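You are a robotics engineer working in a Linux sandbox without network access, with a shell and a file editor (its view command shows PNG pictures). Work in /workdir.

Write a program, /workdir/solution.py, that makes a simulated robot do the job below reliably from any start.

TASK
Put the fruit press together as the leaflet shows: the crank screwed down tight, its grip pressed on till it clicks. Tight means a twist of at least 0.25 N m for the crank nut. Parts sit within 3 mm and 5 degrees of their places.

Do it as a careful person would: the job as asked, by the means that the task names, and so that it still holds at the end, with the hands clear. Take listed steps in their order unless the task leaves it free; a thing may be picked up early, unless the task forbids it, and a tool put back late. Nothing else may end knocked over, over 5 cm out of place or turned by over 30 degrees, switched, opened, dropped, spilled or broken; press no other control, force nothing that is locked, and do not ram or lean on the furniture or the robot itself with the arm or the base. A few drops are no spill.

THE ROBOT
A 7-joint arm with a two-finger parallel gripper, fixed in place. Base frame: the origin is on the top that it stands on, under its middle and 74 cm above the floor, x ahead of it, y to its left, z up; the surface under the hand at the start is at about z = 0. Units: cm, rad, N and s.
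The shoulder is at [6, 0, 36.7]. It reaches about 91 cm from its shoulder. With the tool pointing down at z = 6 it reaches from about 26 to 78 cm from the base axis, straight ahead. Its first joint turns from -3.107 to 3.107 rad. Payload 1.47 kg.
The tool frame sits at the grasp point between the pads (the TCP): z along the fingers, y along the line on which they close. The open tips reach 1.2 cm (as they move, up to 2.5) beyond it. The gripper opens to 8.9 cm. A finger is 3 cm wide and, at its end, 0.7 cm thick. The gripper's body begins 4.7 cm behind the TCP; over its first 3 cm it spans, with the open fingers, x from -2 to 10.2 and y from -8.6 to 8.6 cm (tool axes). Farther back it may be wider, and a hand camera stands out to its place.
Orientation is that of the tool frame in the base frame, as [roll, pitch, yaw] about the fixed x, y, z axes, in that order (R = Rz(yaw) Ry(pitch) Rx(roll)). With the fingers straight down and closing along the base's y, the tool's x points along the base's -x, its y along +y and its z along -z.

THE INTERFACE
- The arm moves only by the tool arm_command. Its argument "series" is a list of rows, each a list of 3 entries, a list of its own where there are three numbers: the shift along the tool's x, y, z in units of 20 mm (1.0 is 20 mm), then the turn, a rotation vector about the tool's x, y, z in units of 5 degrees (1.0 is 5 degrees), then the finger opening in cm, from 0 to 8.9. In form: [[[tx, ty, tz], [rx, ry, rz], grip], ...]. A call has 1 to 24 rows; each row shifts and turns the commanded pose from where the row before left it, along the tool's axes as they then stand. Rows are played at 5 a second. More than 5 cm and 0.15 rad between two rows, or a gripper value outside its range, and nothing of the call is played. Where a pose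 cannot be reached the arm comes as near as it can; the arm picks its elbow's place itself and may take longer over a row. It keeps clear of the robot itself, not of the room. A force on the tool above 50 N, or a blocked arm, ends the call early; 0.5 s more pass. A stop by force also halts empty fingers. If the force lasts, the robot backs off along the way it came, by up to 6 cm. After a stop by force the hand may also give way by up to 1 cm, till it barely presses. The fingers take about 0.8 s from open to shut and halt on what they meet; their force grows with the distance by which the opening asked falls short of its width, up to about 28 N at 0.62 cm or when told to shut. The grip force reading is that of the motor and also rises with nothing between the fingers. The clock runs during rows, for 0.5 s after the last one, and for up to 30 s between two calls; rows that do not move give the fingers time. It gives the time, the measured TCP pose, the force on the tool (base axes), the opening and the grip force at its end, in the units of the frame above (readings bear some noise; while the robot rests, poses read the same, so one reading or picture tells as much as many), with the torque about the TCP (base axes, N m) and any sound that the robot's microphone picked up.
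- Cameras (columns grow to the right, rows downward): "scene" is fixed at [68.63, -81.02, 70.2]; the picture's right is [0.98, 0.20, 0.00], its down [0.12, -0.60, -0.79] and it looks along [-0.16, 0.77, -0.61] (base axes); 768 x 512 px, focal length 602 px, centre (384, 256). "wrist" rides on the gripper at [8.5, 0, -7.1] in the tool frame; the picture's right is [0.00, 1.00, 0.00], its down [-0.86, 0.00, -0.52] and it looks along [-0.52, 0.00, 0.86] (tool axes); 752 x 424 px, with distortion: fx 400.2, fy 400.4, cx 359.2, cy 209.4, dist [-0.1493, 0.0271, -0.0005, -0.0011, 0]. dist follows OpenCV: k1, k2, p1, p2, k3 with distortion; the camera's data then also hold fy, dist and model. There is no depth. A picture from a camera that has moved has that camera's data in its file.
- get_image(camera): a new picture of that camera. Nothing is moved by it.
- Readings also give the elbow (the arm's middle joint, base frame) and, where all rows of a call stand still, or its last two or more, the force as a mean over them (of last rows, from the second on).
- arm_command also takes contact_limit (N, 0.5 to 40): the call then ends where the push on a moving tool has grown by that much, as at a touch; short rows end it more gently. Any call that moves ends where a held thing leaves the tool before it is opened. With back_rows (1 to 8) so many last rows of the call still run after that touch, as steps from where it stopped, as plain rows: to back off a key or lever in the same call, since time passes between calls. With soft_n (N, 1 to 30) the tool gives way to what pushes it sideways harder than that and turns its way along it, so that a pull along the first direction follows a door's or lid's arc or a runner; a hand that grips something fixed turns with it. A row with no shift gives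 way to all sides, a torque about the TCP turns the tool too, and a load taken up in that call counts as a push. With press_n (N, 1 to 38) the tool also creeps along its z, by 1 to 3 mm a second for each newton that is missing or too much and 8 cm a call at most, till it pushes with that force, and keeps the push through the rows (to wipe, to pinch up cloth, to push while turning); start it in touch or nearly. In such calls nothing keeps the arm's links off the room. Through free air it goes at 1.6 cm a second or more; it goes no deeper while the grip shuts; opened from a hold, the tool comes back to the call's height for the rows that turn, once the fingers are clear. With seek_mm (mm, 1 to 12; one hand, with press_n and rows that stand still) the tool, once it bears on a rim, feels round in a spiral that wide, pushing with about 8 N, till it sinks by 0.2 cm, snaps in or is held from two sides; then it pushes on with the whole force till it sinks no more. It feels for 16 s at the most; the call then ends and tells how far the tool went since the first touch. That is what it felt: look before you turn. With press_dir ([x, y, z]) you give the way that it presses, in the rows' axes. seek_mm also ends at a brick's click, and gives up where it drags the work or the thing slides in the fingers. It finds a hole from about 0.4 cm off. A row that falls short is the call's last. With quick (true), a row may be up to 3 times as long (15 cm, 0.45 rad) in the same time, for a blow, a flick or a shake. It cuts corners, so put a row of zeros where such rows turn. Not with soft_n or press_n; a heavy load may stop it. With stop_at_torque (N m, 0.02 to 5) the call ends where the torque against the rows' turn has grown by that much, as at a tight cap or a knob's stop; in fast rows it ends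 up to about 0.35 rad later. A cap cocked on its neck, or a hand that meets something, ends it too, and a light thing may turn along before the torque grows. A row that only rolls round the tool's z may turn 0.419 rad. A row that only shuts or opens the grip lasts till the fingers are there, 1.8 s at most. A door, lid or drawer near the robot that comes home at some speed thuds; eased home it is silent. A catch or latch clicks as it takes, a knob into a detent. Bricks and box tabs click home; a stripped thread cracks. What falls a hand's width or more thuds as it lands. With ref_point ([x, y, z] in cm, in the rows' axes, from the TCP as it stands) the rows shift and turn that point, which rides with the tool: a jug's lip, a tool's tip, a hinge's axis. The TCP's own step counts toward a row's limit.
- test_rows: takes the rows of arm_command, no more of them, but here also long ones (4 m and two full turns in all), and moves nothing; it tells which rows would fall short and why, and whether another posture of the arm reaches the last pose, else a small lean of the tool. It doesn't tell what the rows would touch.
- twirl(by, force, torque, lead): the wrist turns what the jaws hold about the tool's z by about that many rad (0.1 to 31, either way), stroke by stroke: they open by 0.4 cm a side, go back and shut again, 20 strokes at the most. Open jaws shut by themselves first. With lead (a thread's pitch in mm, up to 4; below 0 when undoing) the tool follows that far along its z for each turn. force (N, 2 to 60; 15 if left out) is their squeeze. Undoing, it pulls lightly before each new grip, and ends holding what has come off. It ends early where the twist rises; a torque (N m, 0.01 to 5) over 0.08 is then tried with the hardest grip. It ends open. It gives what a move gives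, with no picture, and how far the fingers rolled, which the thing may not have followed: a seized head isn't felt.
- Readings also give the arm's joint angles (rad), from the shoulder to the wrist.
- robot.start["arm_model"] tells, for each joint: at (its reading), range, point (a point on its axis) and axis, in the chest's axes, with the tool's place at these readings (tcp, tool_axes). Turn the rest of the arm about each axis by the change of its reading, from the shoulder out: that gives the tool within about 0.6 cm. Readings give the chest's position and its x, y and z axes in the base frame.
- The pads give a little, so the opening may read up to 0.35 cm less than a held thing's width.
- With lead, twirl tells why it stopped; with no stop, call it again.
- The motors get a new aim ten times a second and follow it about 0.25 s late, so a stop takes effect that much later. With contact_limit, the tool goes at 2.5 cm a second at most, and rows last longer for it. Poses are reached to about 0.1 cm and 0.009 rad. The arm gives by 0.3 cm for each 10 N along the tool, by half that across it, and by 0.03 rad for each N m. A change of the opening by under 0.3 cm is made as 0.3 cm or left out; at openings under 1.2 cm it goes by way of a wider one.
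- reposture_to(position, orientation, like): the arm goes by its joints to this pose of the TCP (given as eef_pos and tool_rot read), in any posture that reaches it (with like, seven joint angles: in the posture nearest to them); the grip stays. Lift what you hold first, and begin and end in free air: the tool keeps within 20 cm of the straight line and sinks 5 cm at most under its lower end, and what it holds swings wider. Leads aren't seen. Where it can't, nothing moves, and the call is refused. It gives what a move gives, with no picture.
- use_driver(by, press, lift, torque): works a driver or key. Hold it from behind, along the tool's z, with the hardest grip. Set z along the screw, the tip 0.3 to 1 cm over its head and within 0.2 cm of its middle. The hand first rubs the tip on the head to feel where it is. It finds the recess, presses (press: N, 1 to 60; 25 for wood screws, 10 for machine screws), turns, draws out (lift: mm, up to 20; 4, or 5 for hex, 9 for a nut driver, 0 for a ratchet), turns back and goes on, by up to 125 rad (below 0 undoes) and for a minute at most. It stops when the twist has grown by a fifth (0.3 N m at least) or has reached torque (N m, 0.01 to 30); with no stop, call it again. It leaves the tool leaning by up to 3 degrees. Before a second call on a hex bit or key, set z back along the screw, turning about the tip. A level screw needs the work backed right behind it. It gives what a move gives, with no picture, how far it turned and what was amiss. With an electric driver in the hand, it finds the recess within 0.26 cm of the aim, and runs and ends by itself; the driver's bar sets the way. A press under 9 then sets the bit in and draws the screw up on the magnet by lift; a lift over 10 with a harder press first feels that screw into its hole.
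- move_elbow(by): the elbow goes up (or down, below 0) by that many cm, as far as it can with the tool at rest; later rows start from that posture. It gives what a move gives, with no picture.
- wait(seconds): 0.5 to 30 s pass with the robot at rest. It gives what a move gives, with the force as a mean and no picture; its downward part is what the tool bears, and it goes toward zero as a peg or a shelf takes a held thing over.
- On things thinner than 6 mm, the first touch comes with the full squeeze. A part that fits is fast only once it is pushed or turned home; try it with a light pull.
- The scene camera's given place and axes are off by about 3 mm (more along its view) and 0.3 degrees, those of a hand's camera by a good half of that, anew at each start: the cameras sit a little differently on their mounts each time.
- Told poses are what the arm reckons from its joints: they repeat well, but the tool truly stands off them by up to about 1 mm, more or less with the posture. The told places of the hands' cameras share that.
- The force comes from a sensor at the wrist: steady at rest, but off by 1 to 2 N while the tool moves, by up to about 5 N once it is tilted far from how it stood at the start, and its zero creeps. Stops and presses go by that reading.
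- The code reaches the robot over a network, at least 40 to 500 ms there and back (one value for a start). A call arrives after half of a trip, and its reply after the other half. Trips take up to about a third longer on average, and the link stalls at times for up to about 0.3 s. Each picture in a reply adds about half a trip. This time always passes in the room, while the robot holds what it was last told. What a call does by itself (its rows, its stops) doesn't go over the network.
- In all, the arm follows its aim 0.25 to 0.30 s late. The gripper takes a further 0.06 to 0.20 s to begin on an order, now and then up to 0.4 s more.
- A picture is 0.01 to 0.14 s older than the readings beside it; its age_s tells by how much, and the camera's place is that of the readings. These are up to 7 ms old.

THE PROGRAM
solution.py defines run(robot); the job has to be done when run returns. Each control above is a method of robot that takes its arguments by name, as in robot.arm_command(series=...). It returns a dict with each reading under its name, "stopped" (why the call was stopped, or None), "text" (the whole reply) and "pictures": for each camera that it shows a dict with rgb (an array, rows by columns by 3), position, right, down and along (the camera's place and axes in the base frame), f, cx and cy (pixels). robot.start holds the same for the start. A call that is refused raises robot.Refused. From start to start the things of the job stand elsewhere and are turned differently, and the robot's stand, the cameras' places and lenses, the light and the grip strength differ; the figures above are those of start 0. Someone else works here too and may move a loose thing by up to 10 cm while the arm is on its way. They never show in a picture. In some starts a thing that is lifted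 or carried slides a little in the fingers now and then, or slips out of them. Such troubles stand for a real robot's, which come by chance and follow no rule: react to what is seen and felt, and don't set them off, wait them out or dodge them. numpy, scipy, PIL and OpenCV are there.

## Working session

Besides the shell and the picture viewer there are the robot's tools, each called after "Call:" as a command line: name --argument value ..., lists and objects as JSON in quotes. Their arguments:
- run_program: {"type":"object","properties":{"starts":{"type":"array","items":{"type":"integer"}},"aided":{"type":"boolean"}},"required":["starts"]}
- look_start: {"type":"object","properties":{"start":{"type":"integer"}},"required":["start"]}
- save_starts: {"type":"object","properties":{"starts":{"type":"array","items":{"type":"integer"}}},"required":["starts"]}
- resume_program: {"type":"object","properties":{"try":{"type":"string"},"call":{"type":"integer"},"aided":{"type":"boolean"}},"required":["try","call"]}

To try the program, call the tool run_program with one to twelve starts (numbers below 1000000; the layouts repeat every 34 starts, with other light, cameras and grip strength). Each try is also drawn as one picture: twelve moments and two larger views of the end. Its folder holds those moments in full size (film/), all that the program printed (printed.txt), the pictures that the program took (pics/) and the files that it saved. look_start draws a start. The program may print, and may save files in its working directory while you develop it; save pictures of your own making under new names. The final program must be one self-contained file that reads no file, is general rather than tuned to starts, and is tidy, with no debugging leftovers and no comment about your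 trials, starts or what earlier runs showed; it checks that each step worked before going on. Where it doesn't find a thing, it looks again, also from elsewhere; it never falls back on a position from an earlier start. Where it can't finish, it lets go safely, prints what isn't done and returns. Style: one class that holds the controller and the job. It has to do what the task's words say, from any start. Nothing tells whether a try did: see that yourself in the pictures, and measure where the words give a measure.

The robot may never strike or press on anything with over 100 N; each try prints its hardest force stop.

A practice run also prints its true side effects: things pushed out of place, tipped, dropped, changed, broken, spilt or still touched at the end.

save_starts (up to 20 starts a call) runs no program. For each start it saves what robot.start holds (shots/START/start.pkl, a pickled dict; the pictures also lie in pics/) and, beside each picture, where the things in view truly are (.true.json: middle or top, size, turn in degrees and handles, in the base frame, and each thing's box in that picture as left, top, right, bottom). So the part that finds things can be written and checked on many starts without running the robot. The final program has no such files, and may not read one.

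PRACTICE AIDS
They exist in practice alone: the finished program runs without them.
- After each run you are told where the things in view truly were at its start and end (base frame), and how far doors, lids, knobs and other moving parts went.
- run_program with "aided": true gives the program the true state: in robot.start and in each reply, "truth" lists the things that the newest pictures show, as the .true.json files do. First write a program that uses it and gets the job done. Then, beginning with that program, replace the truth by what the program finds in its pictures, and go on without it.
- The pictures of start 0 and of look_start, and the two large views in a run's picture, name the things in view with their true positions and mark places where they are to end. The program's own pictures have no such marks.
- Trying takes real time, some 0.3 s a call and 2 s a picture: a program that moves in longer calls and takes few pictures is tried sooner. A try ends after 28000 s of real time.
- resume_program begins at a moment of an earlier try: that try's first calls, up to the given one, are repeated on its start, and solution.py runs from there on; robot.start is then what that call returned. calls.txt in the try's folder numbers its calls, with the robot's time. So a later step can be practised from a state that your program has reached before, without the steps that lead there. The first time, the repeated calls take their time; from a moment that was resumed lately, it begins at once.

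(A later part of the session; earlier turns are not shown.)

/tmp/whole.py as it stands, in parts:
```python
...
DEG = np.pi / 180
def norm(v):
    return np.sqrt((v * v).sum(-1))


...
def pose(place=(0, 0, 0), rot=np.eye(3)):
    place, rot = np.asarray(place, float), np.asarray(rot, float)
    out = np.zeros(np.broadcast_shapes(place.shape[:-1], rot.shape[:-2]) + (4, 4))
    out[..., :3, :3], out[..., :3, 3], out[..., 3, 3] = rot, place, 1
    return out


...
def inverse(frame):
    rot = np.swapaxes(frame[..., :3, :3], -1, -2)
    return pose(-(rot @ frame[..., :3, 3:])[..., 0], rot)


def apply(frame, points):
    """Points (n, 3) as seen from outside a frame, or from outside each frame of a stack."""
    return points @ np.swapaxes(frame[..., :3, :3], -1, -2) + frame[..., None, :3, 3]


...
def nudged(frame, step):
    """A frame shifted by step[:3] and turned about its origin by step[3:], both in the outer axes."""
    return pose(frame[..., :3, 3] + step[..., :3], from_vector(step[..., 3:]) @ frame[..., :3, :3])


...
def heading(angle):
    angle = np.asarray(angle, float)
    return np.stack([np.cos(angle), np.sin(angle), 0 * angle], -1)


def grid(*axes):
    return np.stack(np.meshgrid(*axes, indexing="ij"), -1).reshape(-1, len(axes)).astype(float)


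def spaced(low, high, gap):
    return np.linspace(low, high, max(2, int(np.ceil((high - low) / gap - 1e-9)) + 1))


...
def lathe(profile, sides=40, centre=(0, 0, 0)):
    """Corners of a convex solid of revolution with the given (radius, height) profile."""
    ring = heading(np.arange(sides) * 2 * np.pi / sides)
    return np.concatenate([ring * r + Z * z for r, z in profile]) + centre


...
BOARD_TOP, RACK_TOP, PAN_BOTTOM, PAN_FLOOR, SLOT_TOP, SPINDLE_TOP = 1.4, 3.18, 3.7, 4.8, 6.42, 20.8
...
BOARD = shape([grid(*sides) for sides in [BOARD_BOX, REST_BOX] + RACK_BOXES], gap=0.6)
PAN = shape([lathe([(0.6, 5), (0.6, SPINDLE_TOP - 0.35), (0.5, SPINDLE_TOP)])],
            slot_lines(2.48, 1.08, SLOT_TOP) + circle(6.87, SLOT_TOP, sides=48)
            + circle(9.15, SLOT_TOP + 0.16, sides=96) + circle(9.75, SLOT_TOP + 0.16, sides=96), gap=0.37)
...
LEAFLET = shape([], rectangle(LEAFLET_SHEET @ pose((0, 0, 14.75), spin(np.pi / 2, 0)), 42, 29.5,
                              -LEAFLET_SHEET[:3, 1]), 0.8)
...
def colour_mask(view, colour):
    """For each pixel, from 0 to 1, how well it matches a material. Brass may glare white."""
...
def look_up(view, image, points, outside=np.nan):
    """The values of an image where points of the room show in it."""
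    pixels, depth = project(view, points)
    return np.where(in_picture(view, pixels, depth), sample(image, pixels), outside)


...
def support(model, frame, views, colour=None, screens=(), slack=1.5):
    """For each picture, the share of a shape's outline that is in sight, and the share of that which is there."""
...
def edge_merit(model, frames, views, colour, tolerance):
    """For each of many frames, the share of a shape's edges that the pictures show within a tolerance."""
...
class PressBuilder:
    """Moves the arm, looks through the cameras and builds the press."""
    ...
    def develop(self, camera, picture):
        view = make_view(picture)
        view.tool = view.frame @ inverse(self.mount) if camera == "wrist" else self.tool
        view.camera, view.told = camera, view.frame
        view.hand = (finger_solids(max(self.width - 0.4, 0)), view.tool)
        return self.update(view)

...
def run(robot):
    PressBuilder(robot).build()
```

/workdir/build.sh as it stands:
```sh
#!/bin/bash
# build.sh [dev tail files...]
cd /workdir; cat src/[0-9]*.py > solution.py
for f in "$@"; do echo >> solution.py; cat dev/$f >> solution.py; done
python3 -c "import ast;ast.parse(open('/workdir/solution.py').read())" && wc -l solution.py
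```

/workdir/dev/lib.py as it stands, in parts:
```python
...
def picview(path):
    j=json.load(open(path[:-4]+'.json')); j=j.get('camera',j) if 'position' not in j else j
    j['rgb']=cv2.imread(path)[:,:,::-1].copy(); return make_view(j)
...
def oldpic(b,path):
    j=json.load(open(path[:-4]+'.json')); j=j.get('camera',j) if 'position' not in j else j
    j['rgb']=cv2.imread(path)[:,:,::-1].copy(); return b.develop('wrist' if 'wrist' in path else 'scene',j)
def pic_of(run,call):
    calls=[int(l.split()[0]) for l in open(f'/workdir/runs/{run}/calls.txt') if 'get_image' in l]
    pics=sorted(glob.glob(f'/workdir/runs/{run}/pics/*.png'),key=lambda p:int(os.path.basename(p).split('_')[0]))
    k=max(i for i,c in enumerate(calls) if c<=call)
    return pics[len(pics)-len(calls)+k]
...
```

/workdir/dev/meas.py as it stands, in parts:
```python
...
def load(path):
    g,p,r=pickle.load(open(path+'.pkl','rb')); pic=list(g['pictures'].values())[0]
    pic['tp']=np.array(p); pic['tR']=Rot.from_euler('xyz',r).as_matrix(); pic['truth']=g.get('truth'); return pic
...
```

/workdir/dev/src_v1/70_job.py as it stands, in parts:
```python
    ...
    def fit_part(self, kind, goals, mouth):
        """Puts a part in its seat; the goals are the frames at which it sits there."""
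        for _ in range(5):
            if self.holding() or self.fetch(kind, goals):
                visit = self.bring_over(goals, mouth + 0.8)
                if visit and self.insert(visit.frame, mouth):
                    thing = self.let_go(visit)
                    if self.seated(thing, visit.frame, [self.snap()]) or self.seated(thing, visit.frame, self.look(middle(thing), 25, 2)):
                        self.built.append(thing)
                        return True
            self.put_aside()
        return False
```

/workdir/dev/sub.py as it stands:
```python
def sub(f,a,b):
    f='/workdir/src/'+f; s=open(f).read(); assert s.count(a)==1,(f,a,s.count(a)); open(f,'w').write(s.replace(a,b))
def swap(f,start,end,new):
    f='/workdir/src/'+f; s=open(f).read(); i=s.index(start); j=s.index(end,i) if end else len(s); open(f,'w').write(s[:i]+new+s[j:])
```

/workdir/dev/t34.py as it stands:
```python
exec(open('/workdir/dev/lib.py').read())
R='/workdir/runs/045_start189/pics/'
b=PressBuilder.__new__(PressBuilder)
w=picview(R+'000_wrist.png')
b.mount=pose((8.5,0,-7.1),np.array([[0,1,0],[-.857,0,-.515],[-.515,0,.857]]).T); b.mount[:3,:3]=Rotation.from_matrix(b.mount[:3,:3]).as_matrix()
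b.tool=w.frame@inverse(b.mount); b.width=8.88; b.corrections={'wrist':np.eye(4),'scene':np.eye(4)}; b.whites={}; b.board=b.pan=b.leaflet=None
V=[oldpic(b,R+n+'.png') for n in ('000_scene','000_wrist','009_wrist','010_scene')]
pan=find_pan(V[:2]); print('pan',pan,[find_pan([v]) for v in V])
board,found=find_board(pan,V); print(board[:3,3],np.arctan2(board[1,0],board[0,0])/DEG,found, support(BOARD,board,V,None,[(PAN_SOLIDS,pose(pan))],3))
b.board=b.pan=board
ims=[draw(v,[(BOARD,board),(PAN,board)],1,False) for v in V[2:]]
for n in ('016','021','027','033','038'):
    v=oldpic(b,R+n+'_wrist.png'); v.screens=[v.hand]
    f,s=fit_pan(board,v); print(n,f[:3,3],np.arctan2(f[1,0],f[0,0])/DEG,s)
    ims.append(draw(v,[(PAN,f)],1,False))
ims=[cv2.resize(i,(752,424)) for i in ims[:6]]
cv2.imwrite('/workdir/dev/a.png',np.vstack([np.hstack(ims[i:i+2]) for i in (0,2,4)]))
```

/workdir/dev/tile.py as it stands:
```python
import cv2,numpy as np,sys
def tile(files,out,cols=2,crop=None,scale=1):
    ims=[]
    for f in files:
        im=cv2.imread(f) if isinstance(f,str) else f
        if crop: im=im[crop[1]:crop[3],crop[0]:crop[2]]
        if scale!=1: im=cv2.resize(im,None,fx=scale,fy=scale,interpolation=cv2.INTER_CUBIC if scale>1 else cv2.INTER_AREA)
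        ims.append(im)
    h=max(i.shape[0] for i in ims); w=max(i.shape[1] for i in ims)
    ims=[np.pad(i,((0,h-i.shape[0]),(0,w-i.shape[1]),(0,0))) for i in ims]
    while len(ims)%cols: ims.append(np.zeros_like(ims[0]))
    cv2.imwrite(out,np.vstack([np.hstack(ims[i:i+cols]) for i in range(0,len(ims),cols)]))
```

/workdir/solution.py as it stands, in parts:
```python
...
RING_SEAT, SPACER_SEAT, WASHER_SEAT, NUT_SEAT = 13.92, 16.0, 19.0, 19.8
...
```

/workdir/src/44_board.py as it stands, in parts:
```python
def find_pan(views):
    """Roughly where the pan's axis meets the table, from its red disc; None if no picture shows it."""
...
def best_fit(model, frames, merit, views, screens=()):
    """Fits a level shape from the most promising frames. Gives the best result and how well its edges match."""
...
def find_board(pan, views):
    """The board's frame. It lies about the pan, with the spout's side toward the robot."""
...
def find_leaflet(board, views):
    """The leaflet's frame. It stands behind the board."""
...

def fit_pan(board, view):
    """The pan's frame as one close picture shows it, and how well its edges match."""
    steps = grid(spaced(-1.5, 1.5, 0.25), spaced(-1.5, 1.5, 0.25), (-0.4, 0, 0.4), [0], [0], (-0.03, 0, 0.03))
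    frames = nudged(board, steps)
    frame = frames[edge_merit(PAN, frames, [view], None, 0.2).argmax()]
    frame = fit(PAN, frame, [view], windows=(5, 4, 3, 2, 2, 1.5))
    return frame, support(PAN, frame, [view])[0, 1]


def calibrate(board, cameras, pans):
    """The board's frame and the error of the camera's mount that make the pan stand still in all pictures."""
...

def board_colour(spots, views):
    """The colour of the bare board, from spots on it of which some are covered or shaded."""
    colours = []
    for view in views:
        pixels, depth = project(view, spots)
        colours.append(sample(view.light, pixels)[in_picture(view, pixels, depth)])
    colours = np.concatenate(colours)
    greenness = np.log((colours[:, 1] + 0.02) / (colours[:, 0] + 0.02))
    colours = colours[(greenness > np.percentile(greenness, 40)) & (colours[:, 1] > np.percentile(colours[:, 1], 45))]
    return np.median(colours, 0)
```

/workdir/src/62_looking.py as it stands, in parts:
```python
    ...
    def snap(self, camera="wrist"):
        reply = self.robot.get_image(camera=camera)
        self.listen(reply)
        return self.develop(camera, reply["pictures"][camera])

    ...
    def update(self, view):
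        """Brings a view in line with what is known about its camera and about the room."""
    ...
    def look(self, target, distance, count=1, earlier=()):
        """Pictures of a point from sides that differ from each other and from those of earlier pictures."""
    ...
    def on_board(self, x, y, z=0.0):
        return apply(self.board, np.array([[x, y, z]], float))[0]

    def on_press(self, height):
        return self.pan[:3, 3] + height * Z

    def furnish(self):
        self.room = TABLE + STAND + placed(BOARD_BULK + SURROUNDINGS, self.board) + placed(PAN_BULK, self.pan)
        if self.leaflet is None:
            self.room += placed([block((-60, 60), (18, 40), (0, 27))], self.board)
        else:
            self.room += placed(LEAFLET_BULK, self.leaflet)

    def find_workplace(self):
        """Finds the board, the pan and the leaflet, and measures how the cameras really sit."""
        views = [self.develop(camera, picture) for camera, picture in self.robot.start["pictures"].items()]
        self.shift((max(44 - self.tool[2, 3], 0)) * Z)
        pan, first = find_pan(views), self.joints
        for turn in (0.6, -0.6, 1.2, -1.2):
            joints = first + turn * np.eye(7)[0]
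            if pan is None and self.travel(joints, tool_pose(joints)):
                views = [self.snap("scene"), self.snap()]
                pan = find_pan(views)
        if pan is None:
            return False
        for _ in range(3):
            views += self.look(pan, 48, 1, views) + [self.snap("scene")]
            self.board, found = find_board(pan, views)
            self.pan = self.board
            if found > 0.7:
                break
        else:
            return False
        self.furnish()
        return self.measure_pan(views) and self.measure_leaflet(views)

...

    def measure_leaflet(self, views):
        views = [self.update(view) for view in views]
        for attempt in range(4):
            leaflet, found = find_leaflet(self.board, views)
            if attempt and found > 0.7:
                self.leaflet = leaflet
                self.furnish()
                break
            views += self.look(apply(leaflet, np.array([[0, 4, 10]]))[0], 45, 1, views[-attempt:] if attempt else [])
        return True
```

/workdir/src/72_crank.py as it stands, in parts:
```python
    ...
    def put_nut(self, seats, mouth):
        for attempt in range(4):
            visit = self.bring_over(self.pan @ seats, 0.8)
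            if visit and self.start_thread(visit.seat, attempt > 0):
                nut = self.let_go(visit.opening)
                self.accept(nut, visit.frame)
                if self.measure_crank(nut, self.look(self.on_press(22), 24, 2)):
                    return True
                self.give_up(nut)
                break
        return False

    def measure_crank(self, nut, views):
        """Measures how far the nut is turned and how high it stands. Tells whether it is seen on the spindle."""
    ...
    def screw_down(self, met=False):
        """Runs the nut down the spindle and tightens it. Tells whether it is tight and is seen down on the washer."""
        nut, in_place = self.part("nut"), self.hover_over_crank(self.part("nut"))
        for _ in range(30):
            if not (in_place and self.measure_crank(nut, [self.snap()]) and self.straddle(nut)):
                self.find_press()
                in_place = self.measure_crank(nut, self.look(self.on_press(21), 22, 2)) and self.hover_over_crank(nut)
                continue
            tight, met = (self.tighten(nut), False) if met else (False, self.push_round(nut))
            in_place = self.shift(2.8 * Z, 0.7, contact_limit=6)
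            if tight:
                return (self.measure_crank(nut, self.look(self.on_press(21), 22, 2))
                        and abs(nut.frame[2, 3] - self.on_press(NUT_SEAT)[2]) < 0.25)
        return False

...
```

```bash
cd /workdir && python3 - <<'E'
exec(open('/workdir/dev/sub.py').read())
sub('44_board.py','''def fit_pan(board, view):
    """The pan's frame as one close picture shows it, and how well its edges match."""
    steps = grid(spaced(-1.5, 1.5, 0.25), spaced(-1.5, 1.5, 0.25), (-0.4, 0, 0.4), [0], [0], (-0.03, 0, 0.03))
    frames = nudged(board, steps)
''','''def centre_on_pan(board, views):
    """A rough frame of the board, moved to where close pictures show the pan."""
    steps = grid(spaced(-6, 6, 0.5), spaced(-6, 6, 0.5), [-board[2, 3]], [0], [0], (-0.04, 0, 0.04))
    frames = nudged(board, steps)
    return frames[edge_merit(PAN, frames, views, None, 0.4).argmax()]


def fit_pan(board, view):
    """The pan's frame as one close picture shows it, and how well its edges match."""
    steps = grid(spaced(-1.25, 1.25, 0.25), spaced(-1.25, 1.25, 0.25), (-0.4, 0, 0.4), [0], [0], (-0.03, 0, 0.03))
    frames = nudged(board, steps)
''')
sub('44_board.py','''def board_colour(spots''','''def camera_error(board, view):
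    """The error of a far camera's place, from where its picture shows the board. It is none if that isn't clear."""
    frames = nudged(board, grid(spaced(-4, 4, 0.4), spaced(-4, 4, 0.4), [0], [0], [0], (-0.01, 0, 0.01)))
    seen, found = best_fit(BOARD, frames, edge_merit(BOARD, frames, [view], None, 0.3), [view])
    return inverse(view.told) @ board @ inverse(seen) @ view.frame if found > 0.6 else np.eye(4)


def board_colour(spots''')
swap('62_looking.py','''        for _ in range(3):
            views += self.look(pan, 48''','''    def measure_leaflet''','''        for _ in range(5):
            views += self.look(pan, 48, 1, views) + [self.snap("scene")]
            self.board, found = find_board(pan, views)
            self.pan = self.board
            if found > 0.7:
                self.furnish()
                if self.measure_pan(views):
                    return self.measure_leaflet(views)
        return False

    def measure_pan(self, views):
        """Measures the pan from close by, and with it the cameras' errors and the board's colour in each.
        Tells whether enough pictures showed it well."""
        close, fits = [], []
        for count in (5, 3):
            close += self.look(self.on_board(0, 0, 7), 26, count, close)
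            for view in close:
                view.screens = [view.hand]
            if close:
                self.board = self.pan = centre_on_pan(self.board, close)
            fits = [(view.told, *fit_pan(self.board, view)) for view in close]
            fits = [(camera, pan) for camera, pan, found in fits if found > 0.75]
            if len(fits) > 3:
                break
        if len(fits) < 3:
            return False
        self.board, self.corrections["wrist"] = calibrate(self.board, *np.swapaxes(fits, 0, 1))
        self.pan = self.board
        self.corrections["scene"] = camera_error(self.board, self.update(views[-1]))
        spots = apply(self.board, grid(spaced(-41, 41, 1), spaced(-12, 17, 1), [BOARD_TOP]))
        spots = spots[norm(spots - self.board[:3, 3]) > 13]
        for camera in self.corrections:
            self.whites[camera] = board_colour(spots, [view for view in views + close if view.camera == camera])
        self.furnish()
        return True

''')
E
cat > dev/t35.py <<'E'
exec(open('/workdir/dev/lib.py').read())
from multiprocessing import Pool
cv2.setNumThreads(1)
def one(run):
    P=sorted(glob.glob(f'{run}/pics/*.png'),key=lambda p:(int(os.path.basename(p).split('_')[0]),p))
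    P=[p for p in P if os.path.basename(p)[0].isdigit()]
    if len(P)<11 or 'scene' not in P[3]: return run+' skip'
    b=PressBuilder.__new__(PressBuilder)
    b.mount=pose((8.5,0,-7.1),Rotation.from_matrix(np.array([[0,1,0],[-.857,0,-.515],[-.515,0,.857]]).T).as_matrix())
    b.tool=picview(P[1]).frame@inverse(b.mount); b.width=8.88; b.corrections={'wrist':np.eye(4),'scene':np.eye(4)}; b.whites={}; b.board=b.pan=b.leaflet=None
    V=[oldpic(b,p) for p in P[:4]]
    pan=find_pan(V[:2])
    board,found=find_board(pan,V); b.board=b.pan=board; b.furnish()
    if 'scene' in P[5]: return run+' second round %.2f'%found
    close=[oldpic(b,p) for p in P[4:9]]
    for v in close: v.screens=[v.hand]
    rng=np.random.default_rng(1)
    c=centre_on_pan(board,close); c2=centre_on_pan(nudged(board,np.array([*(3.5*heading(rng.uniform(0,7)))[:2],.1,0,0,.025])),close)
    fits=[(v.told,*fit_pan(c,v)) for v in close]; f2=[fit_pan(c2,v)[1] for v in close]
    good=[(a,p) for a,p,f in fits if f>.75]
    b.board,b.corrections['wrist']=calibrate(c,*np.swapaxes(good,0,1)); b.pan=b.board
    Vs=[b.update(v) for v in V]+[oldpic(b,P[9])]
    l0,g0=find_leaflet(b.board,Vs)
    b.corrections['scene']=e=camera_error(b.board,b.update(V[-1]))
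    Vs=[b.update(v) for v in Vs]
    l1,g1=find_leaflet(b.board,Vs)
    sup=support(LEAFLET,l1,Vs,None,(),3)
    return '%s found %.2f off %.1f fits %s | %.2f  scene err %.1f leaflet %.2f->%.2f moved %.1f wrist sup %.2f->%.2f'%(os.path.basename(run),found,norm((board-b.board)[:3,3]),np.round([f[2] for f in fits],2),min(f2),norm((V[-1].frame@inverse(V[-1].told)@b.board-b.board)[:3,3]),g0,g1,norm((l1-l0)[:3,3]),support(LEAFLET,l0,Vs[-1:],None,(),3)[0,1],sup[-1,1])
runs=sorted(r for r in glob.glob('/workdir/runs/0*') if os.path.basename(r)[:3] in ('030','037','038','039','040','041','043','045'))
with Pool(os.cpu_count()) as p:
    for s in p.imap(one,runs): print(s,flush=True)
E
nproc; time OMP_NUM_THREADS=1 timeout 560 python3 dev/t35.py
```

```text
2
030_start10 found 0.85 off 0.7 fits [0.97 0.98 0.97 0.98 0.97] | 0.97  scene err 0.9 leaflet 0.86->0.86 moved 0.6 wrist sup 0.66->0.69
030_start11 found 0.77 off 0.4 fits [0.97 0.98 1.   0.95 0.93] | 0.93  scene err 1.6 leaflet 0.99->0.99 moved 1.6 wrist sup 0.55->0.66
030_start12 found 0.85 off 0.6 fits [0.97 0.98 0.97 0.95 0.91] | 0.91  scene err 0.7 leaflet 0.99->0.99 moved 1.3 wrist sup 0.59->0.73
030_start13 found 0.98 off 0.2 fits [0.97 0.97 0.99 0.91 0.9 ] | 0.90  scene err 0.6 leaflet 0.87->0.93 moved 0.7 wrist sup 0.65->0.69
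030_start14 found 0.94 off 0.3 fits [0.96 0.97 0.94 0.89 0.93] | 0.89  scene err 1.1 leaflet 0.99->0.99 moved 1.0 wrist sup 0.69->0.68
030_start15 found 0.93 off 0.7 fits [0.98 0.98 0.98 0.96 0.96] | 0.96  scene err 0.7 leaflet 0.99->0.91 moved 0.5 wrist sup 0.62->0.66
030_start16 found 0.88 off 0.7 fits [0.98 0.98 0.98 0.89 0.95] | 0.89  scene err 1.0 leaflet 0.99->0.95 moved 0.4 wrist sup 0.60->0.68
030_start17 found 0.75 off 0.3 fits [0.98 0.96 0.85 0.98 0.91] | 0.85  scene err 1.1 leaflet 0.91->0.93 moved 1.0 wrist sup 0.56->0.65
030_start4 found 0.93 off 0.6 fits [0.97 0.98 0.97 0.94 0.92] | 0.92  scene err 0.7 leaflet 0.99->0.99 moved 0.9 wrist sup 0.70->0.58
030_start7 found 0.80 off 0.3 fits [0.99 0.98 0.98 0.97 0.92] | 0.92  scene err 0.5 leaflet 0.99->0.98 moved 0.6 wrist sup 0.57->0.73
030_start8 found 0.81 off 0.5 fits [0.97 0.98 0.97 0.91 0.91] | 0.91  scene err 0.6 leaflet 0.99->0.99 moved 0.4 wrist sup 0.64->0.93
030_start9 found 0.96 off 0.8 fits [0.97 0.98 0.99 0.91 0.91] | 0.91  scene err 0.5 leaflet 1.00->0.85 moved 0.6 wrist sup 0.63->0.55
037_start10 found 0.85 off 0.8 fits [0.98 0.98 0.86 0.96 0.97] | 0.86  scene err 0.9 leaflet 0.87->0.87 moved 1.3 wrist sup 0.57->0.52
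037_start12 found 0.86 off 0.4 fits [0.97 0.98 0.97 0.91 0.94] | 0.91  scene err 0.7 leaflet 0.98->0.98 moved 0.8 wrist sup 0.66->0.67
037_start13 found 0.97 off 0.2 fits [0.98 0.97 0.98 0.92 0.93] | 0.92  scene err 0.3 leaflet 0.99->0.92 moved 0.9 wrist sup 0.86->0.69
037_start14 found 0.93 off 0.9 fits [0.99 0.97 0.99 0.95 0.91] | 0.91  scene err 1.1 leaflet 0.99->0.99 moved 1.0 wrist sup 0.70->0.52
037_start17 found 0.73 off 0.3 fits [0.97 0.97 0.95 0.84 0.99] | 0.84  scene err 1.2 leaflet 0.87->0.95 moved 1.5 wrist sup 0.44->0.70
037_start4 found 0.92 off 0.6 fits [0.97 0.98 0.98 0.94 0.94] | 0.94  scene err 0.7 leaflet 0.89->0.98 moved 1.0 wrist sup 0.70->0.73
037_start7 found 0.80 off 0.3 fits [0.99 0.98 0.97 0.92 0.92] | 0.92  scene err 0.3 leaflet 0.96->0.98 moved 0.5 wrist sup 0.64->0.73
037_start9 found 0.96 off 0.8 fits [0.99 0.98 0.92 0.92 0.96] | 0.92  scene err 0.5 leaflet 0.99->0.90 moved 0.7 wrist sup 0.80->0.64
038_start18 found 0.85 off 0.2 fits [0.97 0.96 0.86 0.96 0.97] | 0.86  scene err 0.3 leaflet 0.95->0.97 moved 0.8 wrist sup 0.63->0.61
038_start19 found 0.96 off 1.6 fits [0.97 0.99 0.97 0.96 0.93] | 0.93  scene err 1.4 leaflet 0.84->0.92 moved 2.2 wrist sup 0.38->0.75
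038_start20 found 0.78 off 0.9 fits [0.98 0.97 0.98 0.95 0.9 ] | 0.90  scene err 0.8 leaflet 0.99->0.99 moved 0.7 wrist sup 0.49->0.56
038_start21 found 0.92 off 0.7 fits [0.99 0.98 0.93 0.97 0.98] | 0.93  scene err 0.7 leaflet 0.91->0.87 moved 1.3 wrist sup 0.62->0.68
038_start22 found 0.73 off 1.0 fits [0.98 0.99 0.98 0.93 0.86] | 0.86  scene err 0.9 leaflet 1.00->0.99 moved 0.5 wrist sup 0.80->0.74
038_start23 found 0.88 off 0.3 fits [0.98 0.98 0.89 0.98 0.85] | 0.85  scene err 0.8 leaflet 0.99->0.99 moved 0.5 wrist sup 0.70->0.86
038_start24 found 0.73 off 1.0 fits [0.98 0.97 0.94 0.97 0.95] | 0.94  scene err 2.2 leaflet 0.76->0.84 moved 2.7 wrist sup 0.51->0.75
038_start25 found 0.92 off 1.1 fits [0.98 0.99 0.91 0.98 0.86] | 0.86  scene err 1.2 leaflet 0.83->0.99 moved 0.5 wrist sup 0.70->0.76
039_start26 found 0.89 off 0.3 fits [0.96 0.98 0.85 0.96 0.89] | 0.85  scene err 0.7 leaflet 0.85->0.82 moved 1.5 wrist sup 0.62->0.72
039_start27 found 0.75 off 0.6 fits [0.98 0.99 0.98 0.93 0.94] | 0.93  scene err 0.5 leaflet 0.99->0.99 moved 0.5 wrist sup 0.68->0.89
039_start28 found 0.88 off 0.8 fits [0.98 0.98 0.95 0.95 0.9 ] | 0.90  scene err 0.6 leaflet 0.91->0.78 moved 1.2 wrist sup 0.68->0.52
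039_start29 found 0.92 off 0.3 fits [0.98 0.95 0.97 0.95 0.88] | 0.88  scene err 0.9 leaflet 0.95->0.85 moved 1.4 wrist sup 0.53->0.69
039_start30 found 0.82 off 0.5 fits [0.98 0.98 0.88 0.91 0.99] | 0.88  scene err 0.9 leaflet 0.73->0.86 moved 4.5 wrist sup 0.46->0.85
039_start31 found 0.95 off 0.6 fits [0.98 0.97 0.91 0.97 0.93] | 0.91  scene err 1.0 leaflet 0.78->0.83 moved 1.2 wrist sup 0.71->0.68
039_start32 found 0.84 off 0.8 fits [0.98 0.99 0.98 0.95 0.94] | 0.55  scene err 1.0 leaflet 1.00->0.99 moved 0.5 wrist sup 0.71->0.58
039_start33 found 0.97 off 0.3 fits [0.98 0.99 0.85 0.98 0.91] | 0.85  scene err 0.4 leaflet 0.93->0.88 moved 0.4 wrist sup 0.60->0.56
040_start109 found 0.79 off 0.8 fits [0.99 0.98 0.98 0.96 0.98] | 0.96  scene err 0.8 leaflet 0.99->0.99 moved 0.9 wrist sup 0.68->0.44
040_start110 found 0.79 off 0.9 fits [0.98 0.98 0.98 0.92 0.84] | 0.84  scene err 1.1 leaflet 0.99->0.99 moved 0.1 wrist sup 0.66->0.66
040_start112 found 0.75 off 0.9 fits [0.98 0.99 0.98 0.97 0.98] | 0.97  scene err 0.4 leaflet 0.86->0.87 moved 1.7 wrist sup 0.78->0.68
040_start113 found 0.75 off 1.0 fits [0.97 0.98 0.98 0.97 0.93] | 0.93  scene err 1.5 leaflet 0.94->0.93 moved 2.7 wrist sup 0.42->0.60
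040_start117 found 0.82 off 0.3 fits [0.98 0.98 0.99 0.89 0.92] | 0.89  scene err 0.9 leaflet 0.98->0.88 moved 0.3 wrist sup 0.64->0.60
040_start118 found 0.96 off 0.5 fits [0.98 0.98 0.99 0.97 0.93] | 0.93  scene err 0.5 leaflet 0.84->0.97 moved 0.7 wrist sup 0.64->0.70
040_start124 found 0.91 off 1.1 fits [0.98 0.98 0.99 0.95 0.87] | 0.87  scene err 1.2 leaflet 0.83->0.94 moved 0.7 wrist sup 0.64->0.71
040_start132 found 0.68 off 0.3 fits [0.99 0.99 0.98 0.92 0.97] | 0.92  scene err 0.0 leaflet 0.81->0.81 moved 0.0 wrist sup 0.58->0.58
041_start136 found 0.83 off 0.4 fits [0.97 0.99 0.97 0.98 0.95] | 0.95  scene err 0.4 leaflet 0.97->0.80 moved 1.4 wrist sup 0.69->0.75
041_start137 found 0.84 off 1.1 fits [0.97 0.95 0.98 0.94 0.88] | 0.88  scene err 1.2 leaflet 0.87->0.79 moved 1.3 wrist sup 0.68->0.74
041_start138 found 0.77 off 0.3 fits [0.96 0.98 0.95 0.96 0.85] | 0.85  scene err 0.5 leaflet 0.96->0.98 moved 0.3 wrist sup 0.75->0.69
041_start139 found 0.95 off 0.8 fits [0.98 0.99 0.98 0.91 0.94] | 0.91  scene err 0.6 leaflet 0.90->0.87 moved 0.9 wrist sup 0.46->0.66
041_start140 found 0.96 off 0.8 fits [0.98 0.98 0.98 0.93 0.93] | 0.93  scene err 1.0 leaflet 0.82->0.94 moved 0.4 wrist sup 0.52->0.53
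041_start141 found 0.84 off 0.3 fits [0.98 0.97 0.91 0.98 0.88] | 0.88  scene err 0.8 leaflet 0.97->0.98 moved 0.9 wrist sup 0.70->0.68
041_start142 found 0.93 off 1.4 fits [0.99 0.99 0.96 0.85 0.95] | 0.86  scene err 1.4 leaflet 0.83->0.99 moved 2.0 wrist sup 0.61->0.67
041_start166 found 0.80 off 0.5 fits [0.97 0.99 0.9  0.89 0.97] | 0.89  scene err 0.4 leaflet 0.75->0.75 moved 0.2 wrist sup 0.84->0.78
043_start136 found 0.84 off 0.4 fits [0.99 0.98 0.97 0.93 0.92] | 0.92  scene err 0.4 leaflet 0.96->0.80 moved 1.6 wrist sup 0.63->0.67
043_start140 found 0.96 off 0.8 fits [0.99 0.99 0.98 0.95 0.94] | 0.94  scene err 1.0 leaflet 0.82->0.94 moved 0.4 wrist sup 0.52->0.54
043_start146 found 0.92 off 0.9 fits [0.99 0.97 0.85 0.97 0.9 ] | 0.85  scene err 0.6 leaflet 0.98->0.99 moved 2.0 wrist sup 0.61->0.68
043_start172 found 0.90 off 0.4 fits [0.98 0.99 0.96 0.92 0.95] | 0.92  scene err 0.7 leaflet 0.95->0.86 moved 0.9 wrist sup 0.76->0.62
045_start170 found 0.71 off 0.6 fits [0.96 0.99 0.96 0.97 0.91] | 0.91  scene err 0.3 leaflet 0.99->0.83 moved 1.1 wrist sup 0.73->0.64
045_start174 found 0.94 off 1.2 fits [0.97 0.98 0.94 0.94 0.93] | 0.93  scene err 1.1 leaflet 0.99->0.99 moved 1.1 wrist sup 0.71->0.81
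045_start180 found 0.84 off 1.1 fits [0.97 0.97 0.93 0.93 0.83] | 0.83  scene err 1.3 leaflet 0.87->0.90 moved 2.0 wrist sup 0.71->0.65
045_start182 found 0.86 off 0.2 fits [0.97 0.99 0.92 0.99 0.85] | 0.85  scene err 0.6 leaflet 0.99->0.87 moved 0.1 wrist sup 0.68->0.77
/workdir/runs/045_start189 skip
045_start195 found 0.87 off 0.6 fits [0.97 0.98 0.96 0.96 0.86] | 0.86  scene err 0.2 leaflet 0.86->0.90 moved 0.1 wrist sup 0.68->0.69
real	1m39.414s
user	3m5.486s
sys	0m4.743s
```

```bash
cd /workdir && python3 - <<'E'
import json,glob
for s in (10,11,19,24,30):
    for f in glob.glob(f'/workdir/shots/{s}/pics/*.true.json'):
        for t in json.load(open(f))['things']:
            if 'leaflet' in t['name']: print(s,t)
E
python3 - <<'E'
s=open('/workdir/dev/t35.py').read()
s=s.replace("    return '%s found","""    st=int(run.split('start')[1])%34
    T=[t for f in glob.glob(f'/workdir/shots/{st}/pics/*.true.json') for t in json.load(open(f))['things'] if 'leaflet' in t['name']]
    if not T: return run+' no truth'
    c=np.array(T[0]['centre'])[None]
    return '%s old %s new %s yaw %.1f %.1f'%(os.path.basename(run),apply(inverse(l0),c)[0].round(1),apply(inverse(l1),c)[0].round(1),*[(np.arctan2(l[1,0],l[0,0])/DEG-T[0]['yaw']+90)%180-90 for l in (l0,l1)])
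    return '%s found""").replace("'030','037',","")
open('/workdir/dev/t36.py','w').write(s)
E
time OMP_NUM_THREADS=1 timeout 560 python3 dev/t36.py | grep -v "no truth"
```

```text
24 {'name': 'fruit press leaflet', 'centre': [36.4, -47.7, 13.3], 'size': [42.0, 19.3, 26.5], 'yaw': -135.0, 'tilt': 0, 'foot_top_z': [0.0, 26.5], 'box': [-46, -46, 379, 374]}
24 {'name': 'fruit press leaflet', 'centre': [36.4, -47.7, 13.3], 'size': [42.0, 19.3, 26.5], 'yaw': -135.0, 'tilt': 0, 'foot_top_z': [0.0, 26.5], 'box': [297, 39, 461, 228]}
038_start24 old [-1.7  7.1 13.6] new [-0.   8.9 13.3] yaw -0.2 -0.5
039_start29 old [-1.   8.7 13. ] new [-0.   9.3 13.3] yaw 0.0 -0.0
039_start31 old [-0.2  8.3 13.1] new [ 0.3  9.1 13.3] yaw 1.7 -0.1
041_start142 old [-1.2  6.4 13.2] new [-0.5  8.  12.9] yaw -1.6 -0.6
/workdir/runs/045_start189 skip
real	1m9.356s
user	2m9.750s
sys	0m3.174s
```

```bash
cd /workdir && python3 - <<'E'
exec(open('/workdir/dev/sub.py').read())
sub('62_looking.py','''        for _ in range(5):
            views += self.look(pan, 48''','''        for enough in (0.7, 0.66, 0.62, 0.58, 0.54):
            views += self.look(pan, 48''')
sub('62_looking.py','''            if found > 0.7:
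                self.furnish()
                if self.measure_pan''','''            if found > enough:
                self.furnish()
                if self.measure_pan''')
sub('72_crank.py','''                if self.measure_crank(nut, self.look(self.on_press(22), 24, 2)):
''','''                if any(self.measure_crank(nut, self.look(self.on_press(22), 24, count)) for count in (2, 3)):
''')
sub('72_crank.py','''                return (self.measure_crank(nut, self.look(self.on_press(21), 22, 2))
                        and abs(nut.frame[2, 3] - self.on_press(NUT_SEAT)[2]) < 0.25)
''','''                return any(self.measure_crank(nut, self.look(self.on_press(21), 22, count))
                           and abs(nut.frame[2, 3] - self.on_press(NUT_SEAT)[2]) < 0.25 for count in (2, 3, 3))
''')
E
sed -i "s/    f,s=fit_pan(board,v)/    f,s=fit_pan(centre_on_pan(board,[oldpic(b,R+m+'_wrist.png') for m in ('016','021','027','033','038')]),v)/" dev/t34.py; python3 dev/t34.py; ./build.sh; awk 'length>120' solution.py; python3 -m pyflakes solution.py 2>/dev/null; sed -n '/def find_workplace/,/# Keeping track of the parts/p' solution.py
```

```text
pan [ 29.333 -32.      0.   ] [array([ 29.333, -32.   ,   0.   ]), None, array([ 29., -29.,   0.]), array([ 29.333, -32.   ,   0.   ])]
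[ 30.574 -32.019  -0.166] -90.45385877489389 0.8982193750815446 [[1.    0.898]
 [0.521 0.587]
 [0.836 0.677]
 [1.    0.886]]
016 [ 30.074 -30.283   0.262] -90.15822914555189 0.9845359118239247
021 [ 30.038 -29.706   0.254] -90.19874225610833 0.9728450099084401
027 [ 29.758 -29.966   0.12 ] -90.1232152083345 0.8797339940830528
033 [ 30.33  -29.982   0.278] -90.13716333376452 0.9843414302226333
038 [ 29.863 -30.234   0.12 ] -90.10299027031401 0.8666086246157294
2593 solution.py
    def find_workplace(self):
        """Finds the board, the pan and the leaflet, and measures how the cameras really sit."""
        views = [self.develop(camera, picture) for camera, picture in self.robot.start["pictures"].items()]
        self.shift((max(44 - self.tool[2, 3], 0)) * Z)
        pan, first = find_pan(views), self.joints
        for turn in (0.6, -0.6, 1.2, -1.2):
            joints = first + turn * np.eye(7)[0]
            if pan is None and self.travel(joints, tool_pose(joints)):
                views = [self.snap("scene"), self.snap()]
                pan = find_pan(views)
        if pan is None:
            return False
        for enough in (0.7, 0.66, 0.62, 0.58, 0.54):
            views += self.look(pan, 48, 1, views) + [self.snap("scene")]
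            self.board, found = find_board(pan, views)
            self.pan = self.board
            if found > enough:
                self.furnish()
                if self.measure_pan(views):
                    return self.measure_leaflet(views)
        return False

    def measure_pan(self, views):
        """Measures the pan from close by, and with it the cameras' errors and the board's colour in each.
        Tells whether enough pictures showed it well."""
        close, fits = [], []
        for count in (5, 3):
            close += self.look(self.on_board(0, 0, 7), 26, count, close)
            for view in close:
                view.screens = [view.hand]
            if close:
                self.board = self.pan = centre_on_pan(self.board, close)
            fits = [(view.told, *fit_pan(self.board, view)) for view in close]
            fits = [(camera, pan) for camera, pan, found in fits if found > 0.75]
            if len(fits) > 3:
                break
        if len(fits) < 3:
            return False
        self.board, self.corrections["wrist"] = calibrate(self.board, *np.swapaxes(fits, 0, 1))
        self.pan = self.board
        self.corrections["scene"] = camera_error(self.board, self.update(views[-1]))
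        spots = apply(self.board, grid(spaced(-41, 41, 1), spaced(-12, 17, 1), [BOARD_TOP]))
        spots = spots[norm(spots - self.board[:3, 3]) > 13]
        for camera in self.corrections:
            self.whites[camera] = board_colour(spots, [view for view in views + close if view.camera == camera])
        self.furnish()
        return True

    def measure_leaflet(self, views):
        views = [self.update(view) for view in views]
        for attempt in range(4):
            leaflet, found = find_leaflet(self.board, views)
            if attempt and found > 0.7:
                self.leaflet = leaflet
                self.furnish()
                break
            views += self.look(apply(leaflet, np.array([[0, 4, 10]]))[0], 45, 1, views[-attempt:] if attempt else [])
        return True

    # Keeping track of the parts
```

Call:
save_starts --starts '[1000,1001,1002,1003,1004,1005,1006,1007,1008,1009,1010,1011,1012,1013,1014,1015,1016,1017,1018,1019]'

```text
shots/1000: start.pkl, pics/000_scene.true.json, pics/000_wrist.true.json
shots/1001: start.pkl, pics/000_scene.true.json, pics/000_wrist.true.json
shots/1002: start.pkl, pics/000_scene.true.json, pics/000_wrist.true.json
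shots/1003: start.pkl, pics/000_scene.true.json, pics/000_wrist.true.json
shots/1004: start.pkl, pics/000_scene.true.json, pics/000_wrist.true.json
shots/1005: start.pkl, pics/000_scene.true.json, pics/000_wrist.true.json
shots/1006: start.pkl, pics/000_scene.true.json, pics/000_wrist.true.json
shots/1007: start.pkl, pics/000_scene.true.json, pics/000_wrist.true.json
shots/1008: start.pkl, pics/000_scene.true.json, pics/000_wrist.true.json
shots/1009: start.pkl, pics/000_scene.true.json, pics/000_wrist.true.json
shots/1010: start.pkl, pics/000_scene.true.json, pics/000_wrist.true.json
shots/1011: start.pkl, pics/000_scene.true.json, pics/000_wrist.true.json
shots/1012: start.pkl, pics/000_scene.true.json, pics/000_wrist.true.json
shots/1013: start.pkl, pics/000_scene.true.json, pics/000_wrist.true.json
shots/1014: start.pkl, pics/000_scene.true.json, pics/000_wrist.true.json
shots/1015: start.pkl, pics/000_scene.true.json, pics/000_wrist.true.json
shots/1016: start.pkl, pics/000_scene.true.json, pics/000_wrist.true.json
shots/1017: start.pkl, pics/000_scene.true.json, pics/000_wrist.true.json
shots/1018: start.pkl, pics/000_scene.true.json, pics/000_wrist.true.json
shots/1019: start.pkl, pics/000_scene.true.json, pics/000_wrist.true.json
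```

Call:
save_starts --starts '[1020,1021,1022,1023,1024,1025,1026,1027,1028,1029,1030,1031,1032,1033,1034,1035,1036,1037,1038,1039]'

```text
shots/1020: start.pkl, pics/000_scene.true.json, pics/000_wrist.true.json
shots/1021: start.pkl, pics/000_scene.true.json, pics/000_wrist.true.json
shots/1022: start.pkl, pics/000_scene.true.json, pics/000_wrist.true.json
shots/1023: start.pkl, pics/000_scene.true.json, pics/000_wrist.true.json
shots/1024: start.pkl, pics/000_scene.true.json, pics/000_wrist.true.json
shots/1025: start.pkl, pics/000_scene.true.json, pics/000_wrist.true.json
shots/1026: start.pkl, pics/000_scene.true.json, pics/000_wrist.true.json
shots/1027: start.pkl, pics/000_scene.true.json, pics/000_wrist.true.json
shots/1028: start.pkl, pics/000_scene.true.json, pics/000_wrist.true.json
shots/1029: start.pkl, pics/000_scene.true.json, pics/000_wrist.true.json
shots/1030: start.pkl, pics/000_scene.true.json, pics/000_wrist.true.json
shots/1031: start.pkl, pics/000_scene.true.json, pics/000_wrist.true.json
shots/1032: start.pkl, pics/000_scene.true.json, pics/000_wrist.true.json
shots/1033: start.pkl, pics/000_scene.true.json, pics/000_wrist.true.json
shots/1034: start.pkl, pics/000_scene.true.json, pics/000_wrist.true.json
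shots/1035: start.pkl, pics/000_scene.true.json, pics/000_wrist.true.json
shots/1036: start.pkl, pics/000_scene.true.json, pics/000_wrist.true.json
shots/1037: start.pkl, pics/000_scene.true.json, pics/000_wrist.true.json
shots/1038: start.pkl, pics/000_scene.true.json, pics/000_wrist.true.json
shots/1039: start.pkl, pics/000_scene.true.json, pics/000_wrist.true.json
```

Call:
save_starts --starts '[1040,1041,1042,1043,1044,1045,1046,1047,1048,1049,1050,1051,1052,1053,1054,1055,1056,1057,1058,1059]'

```text
shots/1040: start.pkl, pics/000_scene.true.json, pics/000_wrist.true.json
shots/1041: start.pkl, pics/000_scene.true.json, pics/000_wrist.true.json
shots/1042: start.pkl, pics/000_scene.true.json, pics/000_wrist.true.json
shots/1043: start.pkl, pics/000_scene.true.json, pics/000_wrist.true.json
shots/1044: start.pkl, pics/000_scene.true.json, pics/000_wrist.true.json
shots/1045: start.pkl, pics/000_scene.true.json, pics/000_wrist.true.json
shots/1046: start.pkl, pics/000_scene.true.json, pics/000_wrist.true.json
shots/1047: start.pkl, pics/000_scene.true.json, pics/000_wrist.true.json
shots/1048: start.pkl, pics/000_scene.true.json, pics/000_wrist.true.json
shots/1049: start.pkl, pics/000_scene.true.json, pics/000_wrist.true.json
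shots/1050: start.pkl, pics/000_scene.true.json, pics/000_wrist.true.json
shots/1051: start.pkl, pics/000_scene.true.json, pics/000_wrist.true.json
shots/1052: start.pkl, pics/000_scene.true.json, pics/000_wrist.true.json
shots/1053: start.pkl, pics/000_scene.true.json, pics/000_wrist.true.json
shots/1054: start.pkl, pics/000_scene.true.json, pics/000_wrist.true.json
shots/1055: start.pkl, pics/000_scene.true.json, pics/000_wrist.true.json
shots/1056: start.pkl, pics/000_scene.true.json, pics/000_wrist.true.json
shots/1057: start.pkl, pics/000_scene.true.json, pics/000_wrist.true.json
shots/1058: start.pkl, pics/000_scene.true.json, pics/000_wrist.true.json
shots/1059: start.pkl, pics/000_scene.true.json, pics/000_wrist.true.json
```

```bash
cd /workdir && cat > dev/t37.py <<'E'
exec(open('/workdir/dev/lib.py').read())
from multiprocessing import Pool
cv2.setNumThreads(1)
def one(s):
    st=pickle.load(open(f'/workdir/shots/{s}/start.pkl','rb'))
    b=PressBuilder(Record(start=st))
    V=[b.develop(c,p) for c,p in st['pictures'].items()]
    disc = np.vstack([lathe([(r, SLOT_TOP)], count) for r, count in ((1.5, 6), (3.5, 12), (6, 12), (8.5, 16))])
    places = grid(np.arange(-60, 90), np.arange(-80, 80), [0])
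    reds=[look_up(view, colour_mask(view, "red"), places[:, None] + disc, 0).mean(1).max() for view in V]
    pan=find_pan(V)
    T=[t for f in glob.glob(f'/workdir/shots/{s}/pics/*.true.json') for t in json.load(open(f))['things'] if t['name']=='press pan']
    if pan is None or not T: return '%d reds %s pan %s'%(s,np.round(reds,2),pan)
    t=T[0]; true=np.array(t['centre'])*[1,1,0]+1.3*heading(t['yaw']*DEG+np.pi/2)
    board,found=find_board(pan,V)
    return '%d reds %s err %.1f board %.2f err %.1f yaw %.1f'%(s,np.round(reds,2),norm(pan-true),found,norm(board[:3,3]-true),(np.arctan2(board[1,0],board[0,0])/DEG-t['yaw']+180)%360-180)
with Pool(2) as p:
    for s in p.imap(one,range(1000,1060)): print(s,flush=True)
E
OMP_NUM_THREADS=1 python3 dev/t37.py
```

```text
1000 reds [0.98 0.99] err 0.5 board 0.92 err 1.0 yaw 0.6
1001 reds [1.   0.98] err 1.4 board 0.75 err 0.3 yaw -0.1
1002 reds [0.98 0.98] err 1.5 board 0.69 err 0.2 yaw -0.1
1003 reds [1.   0.58] err 0.8 board 0.97 err 0.2 yaw -0.0
1004 reds [0.99 0.95] err 1.0 board 0.87 err 0.4 yaw 0.2
1005 reds [0.99 0.53] err 1.3 board 0.84 err 0.6 yaw -0.2
1006 reds [1.  0.8] err 0.4 board 0.78 err 0.1 yaw 0.6
1007 reds [0.99 0.02] pan [ 30. -30.   0.]
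1008 reds [1.   0.69] err 1.9 board 0.77 err 0.9 yaw -0.7
1009 reds [1.   0.76] err 2.3 board 0.92 err 0.4 yaw -0.1
1010 reds [1.   0.68] err 2.1 board 0.82 err 0.8 yaw 0.2
1011 reds [1.   0.99] err 0.5 board 0.83 err 1.0 yaw -0.6
1012 reds [1.   0.15] err 1.1 board 0.94 err 0.7 yaw -0.5
1013 reds [1. 1.] pan [42.25  0.5   0.  ]
1014 reds [0.98 0.98] err 0.7 board 0.81 err 0.7 yaw 0.3
1015 reds [1.   0.98] err 0.8 board 0.80 err 1.6 yaw 0.4
1016 reds [0.99 0.39] err 0.9 board 0.72 err 1.8 yaw 0.1
1017 reds [1.   0.39] err 1.0 board 0.95 err 0.7 yaw 0.0
1018 reds [1.   0.46] pan [43.  -1.5  0. ]
1019 reds [1. 1.] err 2.3 board 0.74 err 0.1 yaw -0.3
1020 reds [1.   0.78] err 0.8 board 0.83 err 0.6 yaw -0.5
1021 reds [1.   0.83] pan [43. -2.  0.]
1022 reds [1.   0.74] err 1.2 board 0.85 err 1.2 yaw 0.1
1023 reds [0.17 0.94] err 1.1 board 0.83 err 0.8 yaw -0.2
1024 reds [1. 0.] pan [ 29.333 -32.5     0.   ]
1025 reds [1.   0.42] pan [ 28.6 -35.8   0. ]
1026 reds [1. 1.] err 0.9 board 0.82 err 0.2 yaw -0.3
1027 reds [1.   0.76] err 0.9 board 0.74 err 0.9 yaw -0.3
1028 reds [1.   0.98] err 1.3 board 0.79 err 0.9 yaw -1.2
1029 reds [0.98 0.41] err 0.6 board 0.96 err 0.4 yaw -0.7
1030 reds [1. 1.] err 0.6 board 0.68 err 0.4 yaw -0.2
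1031 reds [1.   0.98] err 0.8 board 0.81 err 0.7 yaw 0.2
1032 reds [0.99 1.  ] pan [43.833 25.333  0.   ]
1033 reds [1.   0.96] err 0.7 board 0.89 err 0.1 yaw 0.0
1034 reds [1.   0.98] err 1.2 board 0.91 err 0.6 yaw 0.3
1035 reds [0.99 0.48] err 0.9 board 0.93 err 0.4 yaw -0.5
1036 reds [1.   0.72] pan [ 51. -15.   0.]
1037 reds [1.   0.15] err 1.5 board 0.95 err 0.5 yaw -0.2
1038 reds [1. 1.] pan [41.75  1.    0.  ]
1039 reds [1.  0.3] err 0.7 board 0.82 err 0.2 yaw -0.1
1040 reds [1.   0.98] err 0.7 board 0.81 err 0.1 yaw -0.2
1041 reds [1.   0.78] err 1.9 board 0.86 err 0.5 yaw -0.0
1042 reds [1.   0.21] err 1.3 board 0.95 err 0.2 yaw -0.1
1043 reds [1.   0.93] err 0.4 board 0.80 err 0.4 yaw -0.6
1044 reds [1.   0.46] err 1.2 board 0.74 err 0.1 yaw 0.3
1045 reds [1.   0.91] err 0.4 board 0.77 err 0.9 yaw 0.1
1046 reds [1.   0.98] err 2.1 board 0.85 err 1.0 yaw -0.7
1047 reds [1.   0.74] err 2.1 board 0.85 err 0.7 yaw -0.5
1048 reds [1.   0.99] err 1.5 board 0.73 err 1.0 yaw 0.2
1049 reds [1.   0.93] err 0.7 board 0.68 err 0.3 yaw -0.1
1050 reds [0.99 0.73] err 1.7 board 0.64 err 0.4 yaw -0.2
1051 reds [1.   0.36] err 0.7 board 0.85 err 0.6 yaw 1.7
1052 reds [1.  0.9] err 1.6 board 0.74 err 0.4 yaw -0.1
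1053 reds [1. 1.] err 1.0 board 0.79 err 0.1 yaw 0.6
1054 reds [1.   0.83] err 1.6 board 0.82 err 0.3 yaw -0.2
1055 reds [0.99 0.96] err 0.1 board 0.78 err 0.7 yaw -0.6
1056 reds [1.   0.71] err 1.4 board 0.82 err 0.6 yaw -0.2
1057 reds [0.99 1.  ] err 0.7 board 0.80 err 0.6 yaw 0.1
1058 reds [0.98 0.22] err 1.5 board 0.85 err 0.5 yaw -0.2
1059 reds [1.  0.4] err 1.9 board 0.87 err 0.3 yaw -0.2
```

```bash
cd /workdir && python3 - <<'E'
import json,glob
for s in (5,1025,1036,16):
    for f in glob.glob(f'/workdir/shots/{s}/pics/*.true.json'):
        for t in json.load(open(f))['things']:
            if 'press pan' in t['name'] or 'board' in t['name']: print(s,t['name'],t['centre'],t['yaw'])
E
grep -h "press pan" runs/*_start5/*.txt 2>/dev/null | head -2; ls runs/041_start141 runs/041_start141/pics | head -20
```

```text
5 press pan [28.7, -35.0, 11.1] -90.0
5 fruit press board [32.5, -35.0, 1.6] -90.0
5 press pan [28.7, -35.0, 11.1] -90.0
5 fruit press board [32.5, -35.0, 1.6] -90.0
runs/041_start141:
calls.txt
film
film.png
pics
printed.txt
solution.py

runs/041_start141/pics:
000_scene.json
000_scene.png
000_wrist.json
000_wrist.png
009_wrist.json
009_wrist.png
010_scene.json
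010_scene.png
017_wrist.json
017_wrist.png
022_wrist.json
```

View /workdir/shots/1025/pics/000_scene.png

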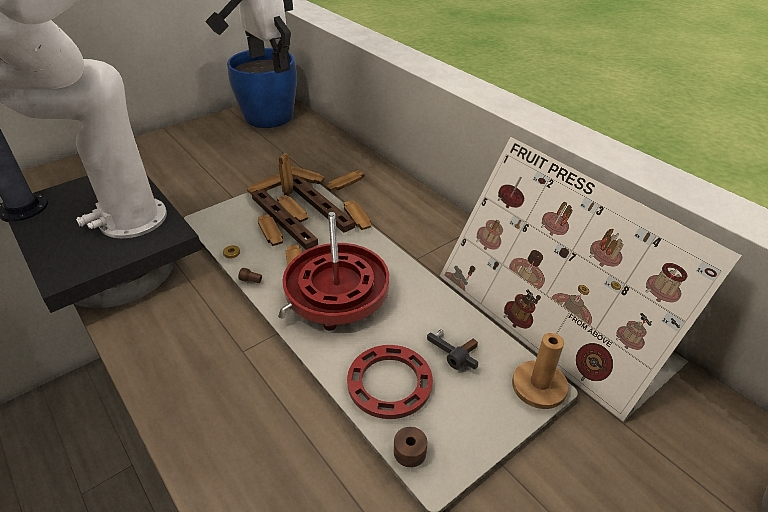

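```bash
cd /workdir && ./build.sh && cp solution.py dev/final_046.py && md5sum solution.py
```

```text
2593 solution.py
f24aa96a289d63b874014bd17e8625ce  solution.py
```

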